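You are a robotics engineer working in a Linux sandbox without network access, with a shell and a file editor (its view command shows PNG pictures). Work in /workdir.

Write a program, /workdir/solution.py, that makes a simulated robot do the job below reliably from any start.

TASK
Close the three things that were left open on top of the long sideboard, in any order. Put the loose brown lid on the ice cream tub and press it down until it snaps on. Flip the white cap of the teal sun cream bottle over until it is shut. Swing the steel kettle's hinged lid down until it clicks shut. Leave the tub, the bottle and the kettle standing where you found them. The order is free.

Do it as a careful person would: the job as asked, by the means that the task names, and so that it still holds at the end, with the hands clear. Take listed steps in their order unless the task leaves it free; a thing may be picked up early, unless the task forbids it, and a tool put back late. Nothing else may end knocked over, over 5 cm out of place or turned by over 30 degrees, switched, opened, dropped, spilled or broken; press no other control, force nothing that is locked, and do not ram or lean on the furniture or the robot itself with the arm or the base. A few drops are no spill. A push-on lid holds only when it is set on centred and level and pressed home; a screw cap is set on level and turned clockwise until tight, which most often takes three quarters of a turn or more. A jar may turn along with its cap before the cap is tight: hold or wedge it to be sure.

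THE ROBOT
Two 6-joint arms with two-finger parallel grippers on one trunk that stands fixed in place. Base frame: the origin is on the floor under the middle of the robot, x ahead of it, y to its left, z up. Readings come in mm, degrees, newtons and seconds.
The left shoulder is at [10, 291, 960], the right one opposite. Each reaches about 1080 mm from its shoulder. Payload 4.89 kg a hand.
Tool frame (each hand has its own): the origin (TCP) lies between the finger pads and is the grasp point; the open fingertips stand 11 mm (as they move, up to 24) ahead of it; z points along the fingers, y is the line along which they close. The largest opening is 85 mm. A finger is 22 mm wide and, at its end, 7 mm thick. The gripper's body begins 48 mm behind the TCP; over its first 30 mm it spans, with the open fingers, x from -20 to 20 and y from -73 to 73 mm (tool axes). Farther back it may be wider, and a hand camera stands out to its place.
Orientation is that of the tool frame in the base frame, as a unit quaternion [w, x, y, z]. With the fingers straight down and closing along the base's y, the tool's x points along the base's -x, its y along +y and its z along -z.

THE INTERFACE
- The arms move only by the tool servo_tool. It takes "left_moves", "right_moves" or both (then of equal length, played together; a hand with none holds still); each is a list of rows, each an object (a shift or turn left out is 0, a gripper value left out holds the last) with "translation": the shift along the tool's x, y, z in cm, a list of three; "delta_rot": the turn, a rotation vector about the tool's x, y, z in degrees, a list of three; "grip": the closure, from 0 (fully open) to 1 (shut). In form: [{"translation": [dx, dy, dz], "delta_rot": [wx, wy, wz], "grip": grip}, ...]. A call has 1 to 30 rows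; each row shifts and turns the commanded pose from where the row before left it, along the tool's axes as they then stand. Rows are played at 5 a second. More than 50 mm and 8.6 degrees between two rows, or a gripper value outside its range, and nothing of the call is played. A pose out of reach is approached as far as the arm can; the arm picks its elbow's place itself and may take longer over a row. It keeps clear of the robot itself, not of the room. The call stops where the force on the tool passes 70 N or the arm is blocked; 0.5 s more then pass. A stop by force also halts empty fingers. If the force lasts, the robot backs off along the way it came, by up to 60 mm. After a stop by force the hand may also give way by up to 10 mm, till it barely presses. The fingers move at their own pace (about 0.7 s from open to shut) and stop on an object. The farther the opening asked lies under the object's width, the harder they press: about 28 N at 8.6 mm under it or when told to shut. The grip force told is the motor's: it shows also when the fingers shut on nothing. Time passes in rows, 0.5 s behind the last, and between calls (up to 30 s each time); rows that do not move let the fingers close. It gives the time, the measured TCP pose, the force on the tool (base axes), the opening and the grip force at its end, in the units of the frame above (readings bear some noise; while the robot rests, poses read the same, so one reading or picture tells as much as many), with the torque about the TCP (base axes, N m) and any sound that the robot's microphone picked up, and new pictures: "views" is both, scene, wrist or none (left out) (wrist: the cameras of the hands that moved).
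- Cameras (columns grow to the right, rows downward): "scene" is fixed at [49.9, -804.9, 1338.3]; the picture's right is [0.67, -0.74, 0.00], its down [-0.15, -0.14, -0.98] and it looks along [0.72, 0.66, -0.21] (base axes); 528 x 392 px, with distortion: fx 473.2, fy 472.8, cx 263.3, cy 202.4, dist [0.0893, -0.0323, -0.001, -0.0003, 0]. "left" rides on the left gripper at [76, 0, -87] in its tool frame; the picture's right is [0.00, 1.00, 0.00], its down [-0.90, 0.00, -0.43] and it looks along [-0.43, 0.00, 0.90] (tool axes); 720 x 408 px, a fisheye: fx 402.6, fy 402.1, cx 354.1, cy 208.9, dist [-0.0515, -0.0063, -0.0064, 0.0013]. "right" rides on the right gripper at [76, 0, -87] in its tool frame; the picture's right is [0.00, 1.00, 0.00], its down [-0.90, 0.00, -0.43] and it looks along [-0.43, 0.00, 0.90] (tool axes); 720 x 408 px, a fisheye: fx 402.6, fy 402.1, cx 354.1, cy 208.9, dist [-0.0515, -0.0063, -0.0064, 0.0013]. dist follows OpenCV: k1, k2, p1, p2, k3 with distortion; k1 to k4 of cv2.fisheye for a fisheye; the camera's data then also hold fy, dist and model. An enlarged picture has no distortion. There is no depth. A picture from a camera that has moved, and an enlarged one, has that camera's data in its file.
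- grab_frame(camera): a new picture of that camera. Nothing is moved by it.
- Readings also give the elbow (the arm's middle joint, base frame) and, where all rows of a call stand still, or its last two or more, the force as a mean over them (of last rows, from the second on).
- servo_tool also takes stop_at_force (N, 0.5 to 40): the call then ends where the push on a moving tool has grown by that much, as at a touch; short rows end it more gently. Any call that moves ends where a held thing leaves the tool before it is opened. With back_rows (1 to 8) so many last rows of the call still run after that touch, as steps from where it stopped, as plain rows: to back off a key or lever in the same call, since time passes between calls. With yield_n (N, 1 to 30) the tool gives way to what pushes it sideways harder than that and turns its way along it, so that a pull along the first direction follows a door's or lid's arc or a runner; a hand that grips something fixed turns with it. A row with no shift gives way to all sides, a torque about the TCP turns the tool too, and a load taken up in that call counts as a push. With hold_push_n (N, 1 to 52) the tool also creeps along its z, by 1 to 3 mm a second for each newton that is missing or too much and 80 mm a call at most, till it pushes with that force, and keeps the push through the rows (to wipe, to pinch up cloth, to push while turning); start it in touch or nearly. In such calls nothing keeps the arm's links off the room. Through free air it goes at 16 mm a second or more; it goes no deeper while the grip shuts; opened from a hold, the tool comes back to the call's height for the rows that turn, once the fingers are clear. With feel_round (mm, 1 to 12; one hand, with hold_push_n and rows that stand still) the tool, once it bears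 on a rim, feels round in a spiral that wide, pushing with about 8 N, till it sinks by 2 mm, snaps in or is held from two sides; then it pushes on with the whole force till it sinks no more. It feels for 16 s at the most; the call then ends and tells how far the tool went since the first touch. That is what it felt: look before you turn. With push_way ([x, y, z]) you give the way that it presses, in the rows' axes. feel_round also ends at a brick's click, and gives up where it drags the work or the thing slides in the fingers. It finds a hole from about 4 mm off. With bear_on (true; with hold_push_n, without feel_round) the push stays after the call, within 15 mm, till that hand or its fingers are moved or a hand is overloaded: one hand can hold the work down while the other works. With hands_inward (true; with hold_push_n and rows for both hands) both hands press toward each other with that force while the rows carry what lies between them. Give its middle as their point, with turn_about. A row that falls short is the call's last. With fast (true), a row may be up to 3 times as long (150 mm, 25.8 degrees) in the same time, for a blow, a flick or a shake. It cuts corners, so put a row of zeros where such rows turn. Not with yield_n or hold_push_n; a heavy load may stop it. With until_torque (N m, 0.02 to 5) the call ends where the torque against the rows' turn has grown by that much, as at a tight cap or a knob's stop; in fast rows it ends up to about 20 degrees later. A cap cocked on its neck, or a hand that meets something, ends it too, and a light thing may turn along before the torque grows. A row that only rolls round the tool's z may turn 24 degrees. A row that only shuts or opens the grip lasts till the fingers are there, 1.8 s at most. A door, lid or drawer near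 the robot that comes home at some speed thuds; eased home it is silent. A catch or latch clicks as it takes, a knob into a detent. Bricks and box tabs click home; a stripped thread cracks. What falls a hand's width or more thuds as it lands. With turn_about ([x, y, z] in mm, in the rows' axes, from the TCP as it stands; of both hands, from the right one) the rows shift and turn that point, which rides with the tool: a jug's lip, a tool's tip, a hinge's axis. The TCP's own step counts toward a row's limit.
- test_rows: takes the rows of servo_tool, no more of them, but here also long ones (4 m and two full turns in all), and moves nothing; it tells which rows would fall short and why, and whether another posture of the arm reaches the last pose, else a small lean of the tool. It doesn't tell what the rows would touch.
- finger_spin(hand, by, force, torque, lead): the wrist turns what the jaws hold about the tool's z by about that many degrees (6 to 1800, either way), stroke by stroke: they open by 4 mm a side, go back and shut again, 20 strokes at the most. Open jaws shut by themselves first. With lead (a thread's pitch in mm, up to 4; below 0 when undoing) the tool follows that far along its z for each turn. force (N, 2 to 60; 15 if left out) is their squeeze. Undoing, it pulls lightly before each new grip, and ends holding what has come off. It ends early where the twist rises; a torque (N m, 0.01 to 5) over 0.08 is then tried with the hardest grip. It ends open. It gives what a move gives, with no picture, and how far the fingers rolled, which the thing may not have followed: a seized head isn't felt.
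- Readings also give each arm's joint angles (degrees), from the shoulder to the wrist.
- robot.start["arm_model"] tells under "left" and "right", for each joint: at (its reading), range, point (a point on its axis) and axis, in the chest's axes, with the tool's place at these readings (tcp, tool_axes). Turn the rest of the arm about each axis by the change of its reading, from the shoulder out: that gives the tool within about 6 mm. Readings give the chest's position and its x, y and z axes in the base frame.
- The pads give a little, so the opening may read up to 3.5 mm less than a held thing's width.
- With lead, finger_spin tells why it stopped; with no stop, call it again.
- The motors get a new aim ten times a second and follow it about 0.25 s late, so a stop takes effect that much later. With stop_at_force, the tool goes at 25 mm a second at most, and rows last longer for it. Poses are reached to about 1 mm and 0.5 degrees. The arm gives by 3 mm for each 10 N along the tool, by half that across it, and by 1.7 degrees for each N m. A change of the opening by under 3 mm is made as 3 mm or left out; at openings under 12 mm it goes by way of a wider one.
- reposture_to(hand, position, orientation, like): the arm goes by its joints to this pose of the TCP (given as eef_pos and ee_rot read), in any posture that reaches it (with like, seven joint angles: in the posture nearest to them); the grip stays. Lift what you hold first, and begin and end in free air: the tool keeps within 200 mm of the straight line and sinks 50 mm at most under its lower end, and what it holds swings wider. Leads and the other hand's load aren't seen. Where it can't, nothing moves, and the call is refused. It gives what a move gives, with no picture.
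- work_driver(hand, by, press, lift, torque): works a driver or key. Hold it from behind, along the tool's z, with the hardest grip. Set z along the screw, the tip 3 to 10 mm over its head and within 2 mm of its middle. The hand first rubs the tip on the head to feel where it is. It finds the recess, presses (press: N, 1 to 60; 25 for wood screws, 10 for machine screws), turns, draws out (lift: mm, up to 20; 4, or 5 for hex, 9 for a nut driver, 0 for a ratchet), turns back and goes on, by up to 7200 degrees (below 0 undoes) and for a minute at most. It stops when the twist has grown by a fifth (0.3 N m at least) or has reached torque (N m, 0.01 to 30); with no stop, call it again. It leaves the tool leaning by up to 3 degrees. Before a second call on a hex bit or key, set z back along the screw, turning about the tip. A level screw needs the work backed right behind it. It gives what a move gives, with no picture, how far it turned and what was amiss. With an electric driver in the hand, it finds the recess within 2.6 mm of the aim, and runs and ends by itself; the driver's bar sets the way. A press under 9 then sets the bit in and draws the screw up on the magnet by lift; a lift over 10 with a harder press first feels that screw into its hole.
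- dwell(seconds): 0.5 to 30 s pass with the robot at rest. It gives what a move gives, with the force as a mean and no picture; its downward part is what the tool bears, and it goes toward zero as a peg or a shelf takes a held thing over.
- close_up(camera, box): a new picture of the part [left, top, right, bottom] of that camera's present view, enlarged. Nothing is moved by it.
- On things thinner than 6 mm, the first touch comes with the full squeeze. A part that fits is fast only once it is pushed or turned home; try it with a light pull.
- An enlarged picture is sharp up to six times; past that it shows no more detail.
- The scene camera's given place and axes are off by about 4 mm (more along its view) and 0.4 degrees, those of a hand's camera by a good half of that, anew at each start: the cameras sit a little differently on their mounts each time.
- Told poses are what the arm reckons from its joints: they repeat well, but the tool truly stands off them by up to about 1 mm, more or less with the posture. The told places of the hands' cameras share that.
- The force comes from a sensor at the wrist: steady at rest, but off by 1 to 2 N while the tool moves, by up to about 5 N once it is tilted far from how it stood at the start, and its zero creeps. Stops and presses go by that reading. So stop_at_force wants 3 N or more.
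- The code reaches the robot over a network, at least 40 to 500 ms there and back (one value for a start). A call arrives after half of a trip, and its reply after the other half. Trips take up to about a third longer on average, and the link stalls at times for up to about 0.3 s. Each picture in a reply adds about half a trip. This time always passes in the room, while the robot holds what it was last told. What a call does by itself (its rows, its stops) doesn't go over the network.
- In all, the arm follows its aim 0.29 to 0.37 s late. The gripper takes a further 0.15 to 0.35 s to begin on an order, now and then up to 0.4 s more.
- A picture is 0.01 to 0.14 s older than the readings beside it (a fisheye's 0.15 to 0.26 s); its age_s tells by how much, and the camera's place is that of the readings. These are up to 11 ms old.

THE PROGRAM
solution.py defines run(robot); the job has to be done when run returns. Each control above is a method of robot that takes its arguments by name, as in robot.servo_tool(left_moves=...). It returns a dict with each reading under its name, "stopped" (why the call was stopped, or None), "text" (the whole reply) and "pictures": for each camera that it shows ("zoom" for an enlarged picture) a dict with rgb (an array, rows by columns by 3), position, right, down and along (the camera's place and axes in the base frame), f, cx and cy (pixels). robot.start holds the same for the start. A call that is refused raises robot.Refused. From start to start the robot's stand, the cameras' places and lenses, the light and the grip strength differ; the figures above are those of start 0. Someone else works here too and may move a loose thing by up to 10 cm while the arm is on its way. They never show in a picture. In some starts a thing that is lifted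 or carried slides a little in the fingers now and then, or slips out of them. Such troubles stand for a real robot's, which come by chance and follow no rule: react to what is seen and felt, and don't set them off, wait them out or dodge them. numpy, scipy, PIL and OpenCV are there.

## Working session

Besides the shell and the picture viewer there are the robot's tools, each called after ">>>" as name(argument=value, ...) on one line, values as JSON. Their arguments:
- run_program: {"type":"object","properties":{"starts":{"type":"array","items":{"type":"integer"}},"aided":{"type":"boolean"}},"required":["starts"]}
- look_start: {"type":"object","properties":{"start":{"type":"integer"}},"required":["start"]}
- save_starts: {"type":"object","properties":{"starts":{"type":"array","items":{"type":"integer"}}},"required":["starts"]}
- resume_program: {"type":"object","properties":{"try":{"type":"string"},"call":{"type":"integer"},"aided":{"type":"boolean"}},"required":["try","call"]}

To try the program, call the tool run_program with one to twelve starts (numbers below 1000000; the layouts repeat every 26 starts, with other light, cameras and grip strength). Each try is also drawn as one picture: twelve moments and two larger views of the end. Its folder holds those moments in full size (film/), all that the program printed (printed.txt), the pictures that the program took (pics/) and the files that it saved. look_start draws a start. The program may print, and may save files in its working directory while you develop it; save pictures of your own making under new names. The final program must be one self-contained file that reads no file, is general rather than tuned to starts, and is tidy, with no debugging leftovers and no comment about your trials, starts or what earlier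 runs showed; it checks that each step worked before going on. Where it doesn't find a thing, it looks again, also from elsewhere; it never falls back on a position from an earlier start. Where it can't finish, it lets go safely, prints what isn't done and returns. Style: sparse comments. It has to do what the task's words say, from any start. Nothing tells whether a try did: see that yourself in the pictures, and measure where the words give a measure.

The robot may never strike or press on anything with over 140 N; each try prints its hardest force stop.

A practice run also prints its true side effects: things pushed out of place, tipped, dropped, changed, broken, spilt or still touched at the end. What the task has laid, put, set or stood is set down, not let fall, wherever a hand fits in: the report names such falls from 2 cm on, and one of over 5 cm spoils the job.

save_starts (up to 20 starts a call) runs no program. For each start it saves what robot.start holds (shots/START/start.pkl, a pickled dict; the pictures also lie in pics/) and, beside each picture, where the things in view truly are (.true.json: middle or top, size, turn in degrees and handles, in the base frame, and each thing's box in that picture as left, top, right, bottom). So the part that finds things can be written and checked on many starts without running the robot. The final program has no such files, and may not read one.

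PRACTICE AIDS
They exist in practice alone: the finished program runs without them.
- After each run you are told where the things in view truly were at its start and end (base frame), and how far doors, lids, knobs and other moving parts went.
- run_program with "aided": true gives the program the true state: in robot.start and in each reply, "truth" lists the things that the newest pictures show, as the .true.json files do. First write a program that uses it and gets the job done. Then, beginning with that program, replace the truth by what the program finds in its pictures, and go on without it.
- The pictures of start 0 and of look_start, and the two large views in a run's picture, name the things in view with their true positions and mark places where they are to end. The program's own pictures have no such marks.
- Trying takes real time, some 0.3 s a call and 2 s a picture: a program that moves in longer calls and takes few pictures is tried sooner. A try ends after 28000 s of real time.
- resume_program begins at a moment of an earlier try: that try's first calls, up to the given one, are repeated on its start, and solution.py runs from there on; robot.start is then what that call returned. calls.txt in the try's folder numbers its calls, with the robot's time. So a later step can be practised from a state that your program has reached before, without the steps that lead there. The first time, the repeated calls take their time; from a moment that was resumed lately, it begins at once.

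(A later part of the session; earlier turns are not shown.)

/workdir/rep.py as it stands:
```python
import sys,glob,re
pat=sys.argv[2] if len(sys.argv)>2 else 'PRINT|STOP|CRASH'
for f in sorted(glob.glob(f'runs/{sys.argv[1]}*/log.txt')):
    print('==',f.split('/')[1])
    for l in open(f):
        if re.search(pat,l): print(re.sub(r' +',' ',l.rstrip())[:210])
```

>>> run_program(starts=[116,117,119,120,121,110], aided=true)

```text
start 116: the program ran to its end; ended at 240 s after 157 calls; force stops 0; side effects: none; picture: runs/018_start116/film.png
truly, at the start (base frame, mm): ice cream tub middle [759.0, 189.0, 839.0], turned -89.0 degrees; flip cap middle [768.0, 39.0, 948.0], turned to 130.0 degrees (shut 0.0, open 130.0); kettle lid middle [899.0, -345.0, 1069.0], turned to 81.8 degrees (shut 0.0, open 82.0); sun cream bottle middle [742.0, 39.0, 866.0], turned -89.0 degrees
truly, at the end (base frame, mm): ice cream tub middle [759.0, 189.0, 839.0], turned -89.0 degrees; flip cap middle [741.0, 39.0, 938.0], turned to -0.0 degrees (shut 0.0, open 130.0); kettle lid middle [900.0, -394.0, 1012.0], turned to -0.0 degrees (shut 0.0, open 82.0)
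truly, parts that move: flip cap turns from 0 (shut) to 130 (open) degrees: 130 at the start, -0 to 130 on the way, -0 at the end; kettle lid turns from 0 (shut) to 82 (open) degrees: 81.8 at the start, -0 to 81.8 on the way, -0 at the end; kettle switch turns from 0 (shut) to 14 (open) degrees: 0 at the start, 0 to 0 on the way, 0 at the end; china drawer slides from 0 (shut) to 303 (open) mm: 0 at the start, 0 to 0 on the way, 0 at the end
All three are closed.

start 117: the program ran to its end; ended at 235 s after 139 calls; force stops 0; side effects: none; picture: runs/018_start117/film.png
truly, at the start (base frame, mm): ice cream tub middle [743.0, 148.0, 839.0], turned -93.0 degrees; flip cap middle [741.0, -2.0, 948.0], turned to 130.0 degrees (shut 0.0, open 130.0); kettle lid middle [843.0, -395.0, 1069.0], turned to 81.8 degrees (shut 0.0, open 82.0); sun cream bottle middle [715.0, -1.0, 866.0], turned -93.0 degrees
truly, at the end (base frame, mm): ice cream tub middle [743.0, 147.0, 839.0], turned -93.0 degrees; flip cap middle [714.0, -1.0, 938.0], turned to -0.0 degrees (shut 0.0, open 130.0); kettle lid middle [840.0, -445.0, 1012.0], turned to -0.0 degrees (shut 0.0, open 82.0)
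truly, parts that move: flip cap turns from 0 (shut) to 130 (open) degrees: 130 at the start, -0 to 130 on the way, -0 at the end; kettle lid turns from 0 (shut) to 82 (open) degrees: 81.8 at the start, -0 to 81.8 on the way, -0 at the end; kettle switch turns from 0 (shut) to 14 (open) degrees: 0 at the start, 0 to 0 on the way, 0 at the end; china drawer slides from 0 (shut) to 303 (open) mm: 0 at the start, 0 to 0 on the way, 0 at the end
All three are closed.

start 119: the program ran to its end; ended at 283 s after 155 calls; force stops 0; side effects: none; picture: runs/018_start119/film.png
truly, at the start (base frame, mm): ice cream tub middle [755.0, 231.0, 839.0], turned -86.0 degrees; flip cap middle [772.0, 81.0, 948.0], turned to 130.0 degrees (shut 0.0, open 130.0); kettle lid middle [924.0, -295.0, 1069.0], turned to 81.8 degrees (shut 0.0, open 82.0)
truly, at the end (base frame, mm): ice cream tub middle [755.0, 231.0, 839.0], turned -86.0 degrees; flip cap middle [745.0, 79.0, 938.0], turned to -0.0 degrees (shut 0.0, open 130.0); kettle lid middle [928.0, -345.0, 1012.0], turned to -0.0 degrees (shut 0.0, open 82.0)
truly, parts that move: flip cap turns from 0 (shut) to 130 (open) degrees: 130 at the start, -0 to 130 on the way, -0 at the end; kettle lid turns from 0 (shut) to 82 (open) degrees: 81.8 at the start, -0 to 81.8 on the way, -0 at the end; kettle switch turns from 0 (shut) to 14 (open) degrees: 0 at the start, 0 to 0 on the way, 0 at the end; china drawer slides from 0 (shut) to 303 (open) mm: 0 at the start, 0 to 0 on the way, 0 at the end
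All three are closed.

start 120: the program ran to its end; ended at 313 s after 184 calls; force stops 0; side effects: none; picture: runs/018_start120/film.png
truly, at the start (base frame, mm): ice cream tub middle [711.0, 116.0, 839.0], turned -96.0 degrees; flip cap middle [702.0, -34.0, 948.0], turned to 130.0 degrees (shut 0.0, open 130.0); kettle lid middle [786.0, -432.0, 1069.0], turned to 81.8 degrees (shut 0.0, open 82.0); sun cream bottle middle [676.0, -32.0, 866.0], turned -96.0 degrees
truly, at the end (base frame, mm): ice cream tub middle [712.0, 115.0, 839.0], turned -96.0 degrees; flip cap middle [676.0, -32.0, 938.0], turned to -0.0 degrees (shut 0.0, open 130.0); kettle lid middle [781.0, -481.0, 1012.0], turned to -0.0 degrees (shut 0.0, open 82.0)
truly, parts that move: flip cap turns from 0 (shut) to 130 (open) degrees: 130 at the start, -0 to 130 on the way, -0 at the end; kettle lid turns from 0 (shut) to 82 (open) degrees: 81.8 at the start, -0 to 81.8 on the way, -0 at the end; kettle switch turns from 0 (shut) to 14 (open) degrees: 0 at the start, 0 to 0 on the way, 0 at the end; china drawer slides from 0 (shut) to 303 (open) mm: 0 at the start, 0 to 0 on the way, 0 at the end
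the ice cream tub: it found no way there; nothing moved
All three are closed.

start 121: the program ran to its end; ended at 237 s after 142 calls; force stops 0; side effects: none; picture: runs/018_start121/film.png
truly, at the start (base frame, mm): ice cream tub middle [713.0, 165.0, 839.0], turned -94.0 degrees; flip cap middle [708.0, 15.0, 948.0], turned to 130.0 degrees (shut 0.0, open 130.0); kettle lid middle [803.0, -380.0, 1069.0], turned to 81.8 degrees (shut 0.0, open 82.0)
truly, at the end (base frame, mm): ice cream tub middle [713.0, 165.0, 839.0], turned -94.0 degrees; flip cap middle [682.0, 17.0, 938.0], turned to -0.0 degrees (shut 0.0, open 130.0); kettle lid middle [800.0, -429.0, 1012.0], turned to -0.0 degrees (shut 0.0, open 82.0)
truly, parts that move: flip cap turns from 0 (shut) to 130 (open) degrees: 130 at the start, -0 to 130 on the way, -0 at the end; kettle lid turns from 0 (shut) to 82 (open) degrees: 81.8 at the start, -0 to 81.8 on the way, -0 at the end; kettle switch turns from 0 (shut) to 14 (open) degrees: 0 at the start, 0 to 0 on the way, 0 at the end; china drawer slides from 0 (shut) to 303 (open) mm: 0 at the start, 0 to 0 on the way, 0 at the end
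All three are closed.

start 110: the program ran to its end; ended at 256 s after 159 calls; force stops 0; side effects: none; picture: runs/018_start110/film.png
truly, at the start (base frame, mm): ice cream tub middle [772.0, 163.0, 839.0], turned -91.0 degrees; flip cap middle [775.0, 13.0, 948.0], turned to 130.0 degrees (shut 0.0, open 130.0); kettle lid middle [889.0, -377.0, 1069.0], turned to 81.8 degrees (shut 0.0, open 82.0)
truly, at the end (base frame, mm): ice cream tub middle [774.0, 165.0, 839.0], turned -92.0 degrees; flip cap middle [748.0, 13.0, 938.0], turned to -0.0 degrees (shut 0.0, open 130.0); kettle lid middle [887.0, -427.0, 1012.0], turned to -0.0 degrees (shut 0.0, open 82.0)
truly, parts that move: flip cap turns from 0 (shut) to 130 (open) degrees: 130 at the start, -0 to 130 on the way, -0 at the end; kettle lid turns from 0 (shut) to 82 (open) degrees: 81.8 at the start, -0 to 81.8 on the way, -0 at the end; kettle switch turns from 0 (shut) to 14 (open) degrees: 0 at the start, 0 to 0 on the way, 0 at the end; china drawer slides from 0 (shut) to 303 (open) mm: 0 at the start, 0 to 0 on the way, 0 at the end
All three are closed.
```

```bash
cd /workdir; grep -B7 -A8 "PRINT the" runs/018_start120/log.txt | sed 's/  */ /g' | cut -c1-200; python3 rep.py 018 'take/move|take/grip|set_down/(move|touch)|fit bring|locate see_lid|snap|fit shows|click|fall short' | sed 's/ F \[[^]]*\]//; s/carry\///; s/ left hand would fall short//' | cut -c1-150
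```

```text
97 slide_to_edge/drag l t167 [651.4, 293.4, 810.1] F [-0.1, 0.6, 4.8] op 85.3 5 TRUE lid [651, 293, 795] y174.0 t0
98 slide_to_edge/drag l t169 [642.3, 293.7, 810.0] F [1.5, 0.1, 3.7] op 85.3 5 TRUE lid [642, 294, 795] y174.0 t0
99 slide_to_edge/drag/rise l t172 [642.3, 293.8, 908.8] F [0.4, -0.1, 0.3] op 85.3 
101 slide_to_edge/see_lid/look/go_look/move l t174 [609.6, 292.8, 1016.8] F [-0.2, -0.3, -0.2] op 85.3 
102 slide_to_edge/see_lid/look/zoom PIC 26 
 locate see_lid <642.2 293.2 799.2 y-6.3 t0.0> 
103 carry/move l t177 [540.4, 349.7, 1020.0] F [0.3, -0.2, 0.0] op 85.3 
PRINT the ice cream tub: it found no way there; nothing moved
105 clear_hands/go_home/move l t180 [449.6, 259.1, 1249.7] F [0.0, 0.3, 0.1] op 85.3 
107 lid_on_tub/see_lid/look/go_look/move l t184 [674.3, 114.7, 1107.2] F [0.0, -0.1, -0.2] op 85.3 
108 lid_on_tub/see_lid/look/zoom PIC 27 
 locate see_lid <642.4 292.2 799.1 y-6.3 t0.1> 
109 find_tub/find/scan/move l t187 [580.6, 210.5, 1230.4] F [0.7, 0.3, 0.1] op 85.3 
110 find_tub/find/scan/frame PIC 28 
111 find_tub/find/scan/move l t189 [580.2, 310.8, 1229.8] F [0.3, 0.1, -0.2] op 85.3 
112 find_tub/find/scan/frame PIC 29 
== 018_start110
 fit shows <884.4 -365.9 1011.9 y88.3 t0.0> [0.54 0.44 0.27] [0. 0. 0.]
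38 press r t58 [849.2, -437.5, 1042.2] op 0.0 20 ['heard: click'] TRUE kett -0.0 [889, -369, 1012] y89
 fit shows <883.7 -364.1 1015.0 y89.7 t0.0> [0.69 0.65 0.13] [-0. 0. 0.]
58 way/reaches: row 1 (row 1: joint 3 at its end (1 is at the shoulder); short by 4.0 mm and 0.0 degrees; another posture of the arm reaches the las
 fit shows <764.6 12.2 935.1 y-1.6 t0.0> [0.72 0.92 0.79] [-0. -0. -0.]
69 press l t107 [749.7, 13.4, 963.3] op 0.0 20 ['heard: click'] TRUE flip -0.0 [764, 13, 937] y-1
 fit shows <762.6 16.5 942.8 y1.3 t0.0> [0.86 0.86 0.6 ] [-0. -0. 0.]
 locate see_lid <695.2 334.4 799.1 y-2.9 t0.0>
113 take/way_in/reaches: row 2, 3 (row 2: the arm would meet the robot's body; short by 18.0 mm and 2.0 degrees; no clear posture reaches the last pos
115 take/move l t177 [560.6, 325.4, 793.9] op 38.0
120 take/grip l t186 [606.7, 322.8, 794.4] op 9.2 TRUE lid [696, 335, 795] y177.0 t0
121 take/move l t189 [608.0, 323.7, 948.2] op 9.2 TRUE lid [696, 335, 947] y177.0 t1
 fit bring_over <767.5 162.0 888.2 y-91.6 t0.0> [0.6] [-0. -0. 0.]
137 set_down/touch l t208 [759.1, 246.5, 901.1] op 9.2 T TRUE lid [772, 159, 899] y88.0 t2
138 set_down/move l t210 [759.0, 246.3, 908.6] op 20.5 TRUE lid [772, 159, 893] y88.0 t7
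139 set_down/move l t214 [760.4, 291.6, 908.3] op 20.5 TRUE ice [773, 165, 839] y-92.0 t0 | TRUE lid [774, 165, 884] y88.0 t0
 locate see_lid <773.9 164.8 888.6 y-92.1 t0.2>
154 seat/press l t248 [774.1, 164.7, 910.7] op 0.0 35 ['heard: snap'] TRUE lid [774, 165, 883] y88.0 t0
 locate see_lid <774.3 164.8 887.4 y-92.1 t0.3>
== 018_start116
 fit shows <899.6 -335.9 1011.2 y91.1 t0.0> [0.6 0.33 0.17] [ 0. 0. -0.]
38 press r t54 [862.9, -409.4, 1042.8] op 0.0 15 ['heard: click'] TRUE kett -0.0 [899, -336, 1012] y91
 fit shows <896.5 -334.2 1013.9 y91.9 t0.0> [0.71 0.52 0.18] [-0. 0. 0.]
 fit shows <758.2 39.3 935.9 y1.1 t0.0> [0.74 0.94 0.83] [ 0. -0. -0.]
67 press l t99 [743.2, 39.3, 964.2] op 0.0 15 ['heard: click'] TRUE flip -0.0 [757, 39, 937] y1
 fit shows <755.9 43.3 943.3 y3.5 t0.0> [0.82 0.82 0.56] [-0. -0. 0.]
 locate see_lid <675.3 358.2 798.4 y1.4 t0.0>
111 take/way_in/reaches: row 2, 3 (row 2: the arm would meet the robot's body; short by 60.0 mm and 5.0 degrees; no clear posture reaches the last pos
112 take/way_in/reaches: row 2, 3 (row 2: the arm would meet the robot's body; short by 23.0 mm and 2.0 degrees; no clear posture reaches the last pos
114 take/move l t165 [542.2, 339.9, 794.3] op 38.0
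119 take/grip l t174 [586.2, 340.7, 794.7] op 9.2
120 take/move l t177 [586.8, 341.7, 948.5] op 9.2 TRUE lid [676, 360, 947] y-178.0 t1
 fit bring_over <758.2 190.5 884.5 y-88.8 t0.0> [0.61] [-0. -0. -0.]
136 set_down/touch l t196 [742.2, 275.1, 901.8] op 9.2 T TRUE lid [759, 186, 899] y91.0 t2
137 set_down/move l t197 [742.1, 275.1, 908.8] op 20.5 TRUE lid [759, 186, 893] y91.0 t7
138 set_down/move l t201 [741.6, 319.9, 909.1] op 20.5 TRUE lid [759, 190, 884] y90.0 t0
 locate see_lid <759.5 190.5 887.8 y-90.3 t0.2>
152 seat/press l t232 [760.6, 189.7, 911.0] op 0.0 27 ['heard: snap'] TRUE lid [759, 189, 883] y90.0 t0
 locate see_lid <759.4 190.1 887.0 y-90.1 t0.2>
== 018_start117
 fit shows <845.4 -387.2 1009.9 y86.8 t0.0> [0.58 0.25 0.12] [-0. 0. -0.]
23 press r t40 [794.0, -454.2, 1042.6] op 0.0 10 ['heard: click'] TRUE kett 0.4 [844, -387, 1012] y87
 fit shows <840.7 -384.6 1014.8 y87.1 t0.0> [0.68 0.64 0.18] [-0. -0. 0.]
 fit shows <730.3 -2.9 930.8 y-3.1 t0.0> [0.81 0.81 0.56] [ 0. 0. -0.]
51 press l t89 [715.1, -1.8, 964.8] op 0.0 10 ['heard: click'] TRUE flip -0.0 [730, -2, 937] y-3
 fit shows <728.9 2.1 941.8 y-0.1 t0.0> [0.82 0.82 0.57] [-0. -0. 0.]
 locate see_lid <670.8 320.1 798.9 y-4.3 t0.0>
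95 take/way_in/reaches: row 2, 3 (row 2: the arm would meet the robot's body; short by 29.0 mm and 3.0 degrees; no clear posture reaches the last pose
97 take/move l t160 [535.3, 313.9, 795.3] op 38.0
102 take/grip l t169 [581.9, 311.1, 795.5] op 9.2
103 take/move l t172 [582.1, 310.8, 948.7] op 9.2 TRUE lid [672, 321, 947] y176.0 t1
 fit bring_over <741.3 147.3 885.7 y-93.4 t0.0> [0.58] [ 0. -0. 0.]
119 set_down/touch l t192 [731.7, 233.9, 901.8] op 9.2 T TRUE ice [743, 148, 840] y-93.0 t0 | TRUE lid [744, 145, 900] y87.0 t2
120 set_down/move l t193 [731.4, 234.0, 909.0] op 20.3 TRUE ice [743, 148, 839] y-93.0 t0 | TRUE lid [744, 145, 893] y87.0 t8
121 set_down/move l t198 [734.3, 279.4, 908.7] op 20.3 TRUE ice [743, 147, 839] y-93.0 t0 | TRUE lid [743, 147, 884] y86.0 t0
 locate see_lid <742.9 147.4 888.3 y-93.4 t0.3>
134 seat/press l t227 [743.4, 147.9, 911.4] op 0.0 20 ['heard: snap'] TRUE lid [743, 147, 883] y86.0 t0
 locate see_lid <743.4 147.6 887.6 y-93.4 t0.3>
== 018_start119
 fit shows <923.4 -283.1 1009.5 y94.3 t0.0> [0.52 0.31 0.1 ] [0. 0. 0.]
37 press r t64 [892.1, -357.5, 1043.0] op 0.0 15 ['heard: click'] TRUE kett -0.0 [924, -287, 1012] y94
 fit shows <919.9 -280.1 1013.6 y94.5 t0.0> [0.69 0.64 0.27] [-0. 0. 0.]
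 fit shows <762.4 82.3 934.6 y4.5 t0.0> [0.74 0.91 0.81] [ 0. 0. -0.]
65 press l t115 [747.7, 81.7, 964.9] op 0.0 10 ['heard: click'] TRUE flip -0.0 [761, 81, 937] y4 | TRUE sun [746, 79, 866] y-86.0 t0
 fit shows <760.9 85.8 942.1 y6.7 t0.0> [0.81 0.81 0.64] [-0. -0. 0.]
 locate see_lid <660.8 394.6 798.4 y5.3 t0.1>
109 take/way_in/reaches: row 2, 3 (row 2: the arm would meet the robot's body; short by 75.0 mm and 6.0 degrees; no clear posture reaches the last pos
110 take/way_in/reaches: row 2, 3 (row 2: the arm would meet the robot's body; short by 38.0 mm and 3.0 degrees; no clear posture reaches the last pos
112 take/move l t195 [528.5, 366.4, 794.0] op 38.0
117 take/grip l t206 [574.5, 372.1, 795.6] op 9.2
118 take/move l t209 [574.1, 372.1, 950.9] op 9.2 TRUE lid [661, 393, 949] y-175.0 t1
 fit bring_over <749.3 231.7 884.6 y-85.9 t0.0> [0.54] [-0. 0. -0.]
134 set_down/touch l t232 [734.3, 315.0, 901.6] op 9.2 T TRUE lid [754, 227, 900] y94.0 t1
135 set_down/move l t234 [734.5, 314.9, 908.9] op 20.4 TRUE lid [754, 227, 893] y94.0 t7
136 set_down/move l t239 [731.5, 360.1, 909.2] op 20.4 TRUE lid [754, 231, 884] y95.0 t0
 locate see_lid <755.6 232.7 887.8 y-85.1 t0.3>
150 seat/press l t273 [756.1, 232.2, 911.2] op 0.0 27 ['heard: snap'] TRUE lid [755, 231, 883] y95.0 t0
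 locate see_lid <755.9 232.9 886.5 y-85.2 t0.3>
== 018_start120
 fit shows <784.6 -421.0 1011.1 y83.6 t0.0> [0.49 0.5 0.17] [-0. 0. 0.]
25 press r t45 [741.6, -490.5, 1042.2] op 0.0 15 ['heard: click'] TRUE kett -0.0 [787, -423, 1012] y84
 fit shows <785.1 -420.7 1012.7 y83.9 t0.0> [0.74 0.56 0.2 ] [-0. 0. 0.]
 fit shows <691.8 -33.8 933.7 y-5.9 t0.0> [0.69 0.94 0.85] [-0. 0. -0.]
53 press r t92 [677.2, -33.3, 963.9] op 0.0 15 ['heard: click'] TRUE flip -0.0 [691, -33, 937] y-6
 fit shows <690.6 -37.8 941.3 y-6.6 t0.0> [0.92 0.92 0.55] [ 0. -0. 0.]
 locate see_lid <651.6 292.3 799.1 y-5.8 t0.0>
 locate see_lid <642.2 293.2 799.2 y-6.3 t0.0>
 locate see_lid <642.4 292.2 799.1 y-6.3 t0.1>
137 take/way_in/reaches: row 2, 3 (row 2: the arm would meet the robot's body; short by 50.0 mm and 4.0 degrees; no clear posture reaches the last pos
138 take/way_in/reaches: row 2 (row 2: the arm would meet the robot's body; short by 14.0 mm and 1.0 degrees; another posture of the arm reaches the l
140 take/move l t228 [508.5, 292.5, 794.2] op 38.1
145 take/grip l t237 [551.7, 287.8, 795.9] op 9.2
146 take/move l t241 [552.5, 288.2, 949.7] op 9.2 TRUE lid [643, 294, 948] y174.0 t1
 fit bring_over <712.0 114.9 882.1 y-96.2 t0.0> [0.57] [ 0. -0. 0.]
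162 set_down/touch l t262 [703.8, 201.9, 901.5] op 9.2 T TRUE lid [711, 112, 900] y84.0 t1
163 set_down/move l t264 [704.0, 202.0, 908.6] op 20.4 TRUE lid [711, 112, 893] y84.0 t7
164 set_down/move l t268 [708.4, 246.8, 908.9] op 20.4 TRUE lid [711, 116, 884] y84.0 t0
 locate see_lid <711.7 115.3 888.6 y-95.8 t0.3>
179 seat/press l t304 [712.3, 115.6, 910.9] op 0.0 35 ['heard: snap'] TRUE ice [711, 115, 839] y-96.0 t0 | TRUE lid [711, 115, 883] y84.0 t0
 locate see_lid <712.0 115.4 887.2 y-95.9 t0.3>
== 018_start121
 fit shows <805.1 -373.6 1009.9 y85.6 t0.0> [0.56 0.27 0.17] [-0. 0. -0.]
24 press r t40 [759.1, -443.2, 1042.7] op 0.0 15 ['heard: click'] TRUE kett -0.0 [804, -371, 1012] y86
 fit shows <800.5 -372.1 1013.1 y85.7 t0.0> [0.73 0.48 0.25] [-0. 0. 0.]
 fit shows <698.1 15.1 935.1 y-4.3 t0.0> [0.81 0.86 0.83] [ 0. -0. -0.]
53 press l t88 [683.5, 16.8, 964.7] op 0.0 15 ['heard: click'] TRUE flip 0.3 [698, 16, 937] y-4 | TRUE sun [683, 17, 866] y-94.0 t0
 fit shows <696.3 19.5 941.8 y-1.4 t0.0> [0.79 0.79 0.54] [-0. -0. 0.]
 locate see_lid <645.0 340.0 799.7 y-4.6 t0.0>
97 take/way_in/reaches: row 2 (row 2: the arm would meet the robot's body; short by 8.0 mm and 1.0 degrees; another posture of the arm reaches the las
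99 take/move l t159 [510.2, 334.3, 794.2] op 37.8
104 take/grip l t168 [556.3, 330.6, 794.6] op 9.4
105 take/move l t171 [556.3, 331.5, 949.6] op 9.4 TRUE lid [645, 342, 948] y176.0 t1
 fit bring_over <714.0 162.2 884.9 y-94.4 t0.0> [0.54] [-0. -0. 0.]
121 set_down/touch l t192 [703.0, 251.5, 901.3] op 9.8 T TRUE lid [713, 162, 899] y86.0 t2
122 set_down/move l t193 [702.7, 251.5, 908.8] op 19.9 TRUE lid [713, 162, 893] y86.0 t7
123 set_down/move l t198 [706.7, 296.1, 908.7] op 19.9 TRUE lid [713, 165, 884] y86.0 t0
 locate see_lid <713.5 166.0 889.6 y-94.4 t0.6>
137 seat/press l t229 [713.8, 166.3, 911.0] op 0.0 27 ['heard: snap'] TRUE lid [713, 165, 883] y86.0 t0
 locate see_lid <713.8 165.5 888.4 y-94.5 t0.6>
```

```bash
cd /workdir && wc -l src/*.py dev/*.py && cat src/a_geometry.py src/b_vision.py
```

```text
  167 src/a_geometry.py
  169 src/b_vision.py
  127 src/c_arm.py
  154 src/d_hinged.py
  258 src/e_tub.py
   33 src/f_run.py
   88 dev/base.py
   15 dev/e1.py
   38 dev/e2.py
   21 dev/e3.py
   23 dev/e4.py
   23 dev/e5.py
  103 dev/e6.py
   82 dev/e7.py
   21 dev/kin.py
   28 dev/lib.py
   58 dev/old_things.py
   16 dev/t1.py
   16 dev/t10.py
   55 dev/t11.py
   18 dev/t12.py
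   26 dev/t2.py
   29 dev/t3.py
   10 dev/t4.py
   22 dev/t5.py
   13 dev/t6.py
   46 dev/t7.py
    9 dev/t8.py
   23 dev/t9.py
   45 dev/tail.py
    5 dev/x.py
 1741 total
"""Closes the ice cream tub, the sun cream bottle and the kettle. Units: mm, degrees, newtons."""
from collections import namedtuple
from functools import cached_property

import cv2
import numpy as np
from scipy.ndimage import gaussian_filter1d
from scipy.optimize import least_squares
from scipy.spatial.transform import Rotation

UP = np.array([0., 0., 1.])
FLAT = np.array([1., 1., 0.])


class Trouble(Exception):
    """A step did not work out."""


# ---------------------------------------------------------------- geometry

def norm(v):
    return float(np.linalg.norm(v))


def wrap(angle, period=360.):
    return (angle + period / 2) % period - period / 2


def rot(axis, angle):
    return Rotation.from_euler(axis, angle, degrees=True).as_matrix()


def rot_by(vector):
    return Rotation.from_rotvec(vector, degrees=True).as_matrix()


def turn_of(R):
    return Rotation.from_matrix(R).as_rotvec(degrees=True)


def heading(v):
    return float(np.degrees(np.arctan2(v[1], v[0])))


def hand_axes(yaw=0., pitch=0., roll=0.):
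    """Fingers down, then raised by pitch toward the heading yaw and rolled about themselves."""
    return rot('z', yaw) @ rot('y', -pitch) @ np.diag([-1., 1., -1.]) @ rot('z', roll)


class Pose:
    def __init__(self, p, R):
        self.p = np.array(p, float)
        self.R = rot('z', R) if np.ndim(R) == 0 else np.array(R, float)

    def __call__(self, points):
        return np.asarray(points, float) @ self.R.T + self.p

    def __matmul__(self, other):
        return Pose(self(other.p), self.R @ other.R)

    def __add__(self, shift):
        return Pose(self.p + shift, self.R)

    @property
    def inverse(self):
        return Pose(-self.R.T @ self.p, self.R.T)

    @property
    def yaw(self):
        return heading(self.R[:, 0])

    @property
    def tilt(self):
        return float(np.degrees(np.arccos(np.clip(self.R[2, 2], -1, 1))))

    def facing(self, yaw):
        """This pose or its half turn, whichever points nearer to the heading."""
        return self if abs(wrap(self.yaw - yaw)) <= 90 else self @ Pose([0, 0, 0], 180)

    def apart(self, other):
        return norm((self.p - other.p) * FLAT)

    def near(self, other, distance, angle):
        return norm(self.p - other.p) < distance and norm(turn_of(self.R.T @ other.R)) < angle


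def ring(a, b, z=0., power=2., count=64):
    """Points of a level superellipse."""
    t = np.linspace(0, 2 * np.pi, count, endpoint=False)
    c, s = np.cos(t), np.sin(t)
    r = (abs(c) ** power + abs(s) ** power) ** (-1 / power)
    return np.c_[a * r * c, b * r * s, z + 0 * t]


def lathe(profile, x=0.):
    """Points of a round body, given as (radius, height) pairs."""
    return np.vstack([ring(r, r, z, count=40) for r, z in profile]) + [x, 0, 0]


def line(a, b, count):
    return np.linspace(a, b, count)


def plane_grid(half_x, half_y, step):
    x, y = np.meshgrid(np.arange(-half_x, half_x + step / 2, step), np.arange(-half_y, half_y + step / 2, step))
    return np.dstack([x, y, 0 * x])


# ---------------------------------------------------------------- pictures

def blur(image, sigma):
    return cv2.GaussianBlur(np.float32(image), (0, 0), sigma)


def ramp(x, low, high):
    return np.clip((x - low) / (high - low), 0, 1)


def lookup(image, px):
    return cv2.remap(np.float32(image), np.float32(px), None, cv2.INTER_LINEAR)


class View:
    """A picture with its camera. `shift` corrects the told place of the camera, in its own axes."""

    def __init__(self, picture, shift=(0, 0, 0)):
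        self.rgb = np.float32(picture['rgb'])
        self.size = np.array(self.rgb.shape[1::-1])
        axes = np.c_[picture['right'], picture['down'], picture['along']]
        self.camera = Pose(picture['position'], Rotation.from_matrix(axes).as_matrix()) @ Pose(shift, 0)
        self.focal = np.array([picture['f'], picture.get('fy', picture['f'])])
        self.centre = np.array([picture['cx'], picture['cy']])
        self.fisheye = picture['dist'] if picture.get('model') == 'fisheye' else None

    def project(self, points):
        c = self.camera.inverse(points)
        if self.fisheye is None:
            return c[..., :2] / np.maximum(c[..., 2:], 1.) * self.focal + self.centre
        r = np.maximum(np.linalg.norm(c[..., :2], axis=-1, keepdims=True), 1e-9)
        t = np.minimum(np.arctan2(r, c[..., 2:]), 1.4)
        bent = t * (1 + sum(k * t ** (2 * i + 2) for i, k in enumerate(self.fisheye)))
        return c[..., :2] / r * bent * self.focal + self.centre

    def sample(self, image, points):
        """The image's values at a 2-d array of points in space; 0 outside the picture."""
        return lookup(image, self.project(points))

    @cached_property
    def maps(self):
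        rgb = blur(self.rgb, .8)
        red, green, blue = cv2.split(rgb)
        hue, sat, val = cv2.split(cv2.cvtColor(rgb, cv2.COLOR_RGB2HSV))
        light = max(np.percentile(green, 97), 40.)
        warm = ramp(sat, .3, .48) * ramp(hue, 70, 60) * ramp(red - blue, 8, 16)
        yellow = warm * ramp(hue, 31, 38) * ramp(val / light, .35, .55)
        return {
            'warm': warm,
            'lettering': ramp(blur(yellow, self.focal[0] / 50), 0, .08),
            'white': ramp(sat, .33, .2) * ramp(val / light, .4, .65),
            'teal': ramp(sat, .2, .35) * ramp(abs(hue - 187), 22, 12) * ramp(green - red, 8, 18),
            'black': ramp(val / light, .5, .3) * ramp(red - blue, 30, 15),
            'redness': (red - blue) / 40,
            'cyanness': (np.minimum(green, blue) - red) / 50,
            'paleness': np.minimum(red, blue) / light,
            'darkness': -np.minimum(val / light, .7) / .6,
            'grey': (red + green) / 2,
        }


Fit = namedtuple('Fit', 'pose match lens_shift')  # match: the share of each part's outline that is seen


def search(views, probes, centre, half, step, yaws):
    """The upright pose in a box at which the probes (map, weight, points) score best in all views."""
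    step = np.broadcast_to(np.array(step, float), 3)
    every = np.vstack([points for _, _, points in probes])
    span = np.linalg.norm(every[:, :2], axis=1).max()
    low = np.floor([-span, -span, every[:, 2].min()] / step).astype(int)
    high = np.ceil([span, span, every[:, 2].max()] / step).astype(int)
    n = np.round(np.divide(half, step)).astype(int)
    axes = [centre[i] + step[i] * np.arange(low[i] - n[i], high[i] + n[i] + 1) for i in range(3)]
    z, x, y = np.meshgrid(axes[2], axes[0], axes[1], indexing='ij')
    pixels = [view.project(np.stack([x, y, z], -1).reshape(-1, y.shape[2], 3)) for view in views]
    volumes = {}
    for name in {name for name, _, _ in probes}:
        seen = np.array([lookup(view.maps[name], px) for view, px in zip(views, pixels)])
        volumes[name] = np.int16(50 * (seen.min(0) + seen.mean(0))).reshape(z.shape)
    size = 2 * n + 1
    best = (None, -np.inf)
    for yaw in yaws:
        total = 0
        for name, weight, points in probes:
            cells = np.round(points @ rot('z', yaw).T / step).astype(int) - low
            hits = sum(volumes[name][k:k + size[2], i:i + size[0], j:j + size[1]] for i, j, k in cells)
            total = total + hits * np.float32(weight / 100 / len(points))
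        k, i, j = np.unravel_index(total.argmax(), total.shape)
        if total[k, i, j] > best[1]:
            best = (Pose(centre + ([i, j, k] - n) * step, yaw), float(total[k, i, j]))
    return best


def silhouette(view, pose, points):
    """Points on the outline of a convex part, with their pixels and outward normals in the picture."""
    px = view.project(pose(points))
    hull = cv2.convexHull(np.float32(px), returnPoints=False).ravel()
    hull = np.r_[hull, hull[0]]
    sides = np.diff(px[hull], axis=0)
    length = np.maximum(np.linalg.norm(sides, axis=1), 1e-6)
    run = np.r_[0, np.cumsum(length)]
    at = np.linspace(0, run[-1], int(np.clip(run[-1] / 6, 12, 140)), endpoint=False)
    side = np.searchsorted(run, at, side='right') - 1
    found = np.stack([np.interp(at, run, points[hull, i]) for i in range(3)], 1)
    normals = np.c_[sides[side, 1], -sides[side, 0]] / length[side, None]
    return found, view.project(pose(found)), normals


def find_edges(view, pose, name, points, reach):
    """For each outline point, the strongest nearby fall of a map: point, pixel, normal (mm a pixel), strength."""
    found, px, normals = silhouette(view, pose, points)
    scale = view.focal[0] / norm(pose.p - view.camera.p)
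    width = max(reach * scale, 2.5)
    offsets = np.arange(-width - 4, width + 4, .5)
    across = px[:, None] + offsets[:, None] * normals[:, None]
    fall = -8 * gaussian_filter1d(lookup(view.maps[name], across), 2.5, order=1)
    liking = np.where(abs(offsets) <= width, 1 - .5 * (offsets / width) ** 2, 0)
    k = np.clip((fall * liking).argmax(1), 1, len(offsets) - 2)
    before, peak, after = (fall[np.arange(len(k)), k + i] for i in (-1, 0, 1))
    shift = offsets[k] + .5 * np.clip(.5 * (after - before) / np.maximum(2 * peak - before - after, 1e-6), -1, 1)
    inside = np.all((across > 1) & (across < view.size - 2), axis=(1, 2))
    strength = ramp(peak, .03, .2) * inside * (peak >= before) * (peak >= after)
    return found, px + shift[:, None] * normals, normals / scale, strength


def fit(views, parts, pose, reaches=(10, 6, 3, 2), within=.8):
    """Fits the outlines of upright convex parts (map, points) along with a small shift of the camera on its mount."""
    def placed(x, view=None):
        return Pose(pose.p + x[:3] - (view.camera.R @ x[4:] if view else 0), pose.yaw + x[3])

    def gaps(x, edges):
        return [((view.project(placed(x, view)(found)) - px) * normals).sum(1) for view, found, px, normals, _ in edges]

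    def cost(x, edges, scale):
        gap = np.concatenate([gap * edge[-1] for gap, edge in zip(gaps(x, edges), edges)]) / scale
        return np.r_[scale * np.sign(gap) * np.sqrt(np.log1p(gap ** 2)), x * [.01, .01, .01, .01, .8, .8, .5]]

    x = np.zeros(7)
    for reach in reaches:
        edges = [(view, *find_edges(view, placed(x, view), *part, reach)) for part in parts for view in views]
        x = least_squares(cost, x, args=(edges, reach / 5), max_nfev=15).x
    match = [np.mean((abs(gap) < within) & (edge[-1] > .2)) for gap, edge in zip(gaps(x, edges), edges)]
    return Fit(placed(x), np.reshape(match, (len(parts), -1)).mean(1), x[4:])


def even(grey, sigma=10.):
    """A grey picture with shading and exposure taken out."""
    detail = grey - blur(grey, sigma)
    return np.uint8(np.clip(128 + 55 * detail / np.sqrt(blur(detail ** 2, sigma) + 16), 0, 255))


def follow(before, after, px):
    """Follows pixels from one evened picture into another; gives the new pixels and which of them hold."""
    px = np.float32(px)
    options = dict(winSize=(19, 19), maxLevel=2)
    there, good, error = cv2.calcOpticalFlowPyrLK(before, after, px, None, **options)
    back, _, _ = cv2.calcOpticalFlowPyrLK(after, before, there, None, **options)
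    return there, (good.ravel() > 0) & (error.ravel() < 18) & (np.linalg.norm(back - px, axis=1) < .5)


class Print:
    """The lid's print, learnt from one picture and then used to find the lid in any pose."""
    STEP = .45
    HALF = np.array([81., 54.])
    SUNK = Pose([0, 0, -2.5], 0)

    def __init__(self, view, lid):
        self.image = self.flattened(view, lid @ self.SUNK, self.HALF)
        mask = np.uint8(((plane_grid(*self.HALF, self.STEP)[..., :2] / [68, 42]) ** 4).sum(2) < 1)
        self.sift = cv2.SIFT_create(6000)
        self.keys, self.codes = self.sift.detectAndCompute(self.image, mask)
        corners = cv2.goodFeaturesToTrack(self.image, 250, .08, 6, mask=mask, blockSize=5)
        if corners is None or len(self.keys) < 20:
            raise Trouble("the lid's print cannot be made out")
        self.corners = corners.reshape(-1, 2)

    def flattened(self, view, plane, half):
        return even(view.sample(view.maps['grey'], plane(plane_grid(*half, self.STEP))))

    def place(self, px, half=HALF):
        return np.c_[px * self.STEP - half, np.zeros(len(px))]

    def rough_pairs(self, view, plane):
        half = np.array([225., 207.])
        keys, codes = self.sift.detectAndCompute(self.flattened(view, plane, half), None)
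        if len(keys) < 10:
            return None
        pairs = [a for a, b in cv2.BFMatcher().knnMatch(self.codes, codes, k=2) if a.distance < .8 * b.distance]
        if len(pairs) < 10:
            return None
        own = np.float32([self.keys[m.queryIdx].pt for m in pairs])
        seen = np.float32([keys[m.trainIdx].pt for m in pairs])
        _, keep = cv2.findHomography(own, seen, cv2.RANSAC, 3.)
        if keep is None or keep.sum() < 10:
            return None
        keep = keep.ravel() > 0
        return self.place(own[keep]), view.project(plane(self.place(seen[keep], half)))

    def fine_pairs(self, view, plane):
        there, good = follow(self.image, self.flattened(view, plane, self.HALF), self.corners)
        if good.sum() < 25:
            return None
        return self.place(self.corners[good]), view.project(plane(self.place(there[good])))

    @staticmethod
    def solve(view, points, px):
        """The better of the two poses that a flat pattern allows, with its error in pixels."""
        _, turns, shifts, _ = cv2.solvePnPGeneric(points, (px - view.centre) / view.focal, np.eye(3), None,
                                                  flags=cv2.SOLVEPNP_IPPE)
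        best = None, np.inf
        for turn, shift in zip(turns, shifts):
            if np.isfinite([turn, shift]).all():
                plane = view.camera @ Pose(shift.ravel(), cv2.Rodrigues(turn)[0])
                found = least_squares(lambda x: (view.project((plane @ Pose(x[:3], rot_by(x[3:])))(points)) - px).ravel(),
                                      np.zeros(6), loss='soft_l1', f_scale=.3)
                if np.median(abs(found.fun)) < best[1]:
                    best = plane @ Pose(found.x[:3], rot_by(found.x[3:])), np.median(abs(found.fun))
        return best

    def locate(self, view, guess):
        """The lid's pose in an enlarged picture, or None."""
        plane = guess @ self.SUNK
        for finder in (self.rough_pairs, self.fine_pairs, self.fine_pairs):
            pairs = plane and finder(view, plane)
            if not pairs:
                return None
            plane, error = self.solve(view, *pairs)
        return (plane @ self.SUNK.inverse).facing(guess.yaw) if error < .4 else None
```

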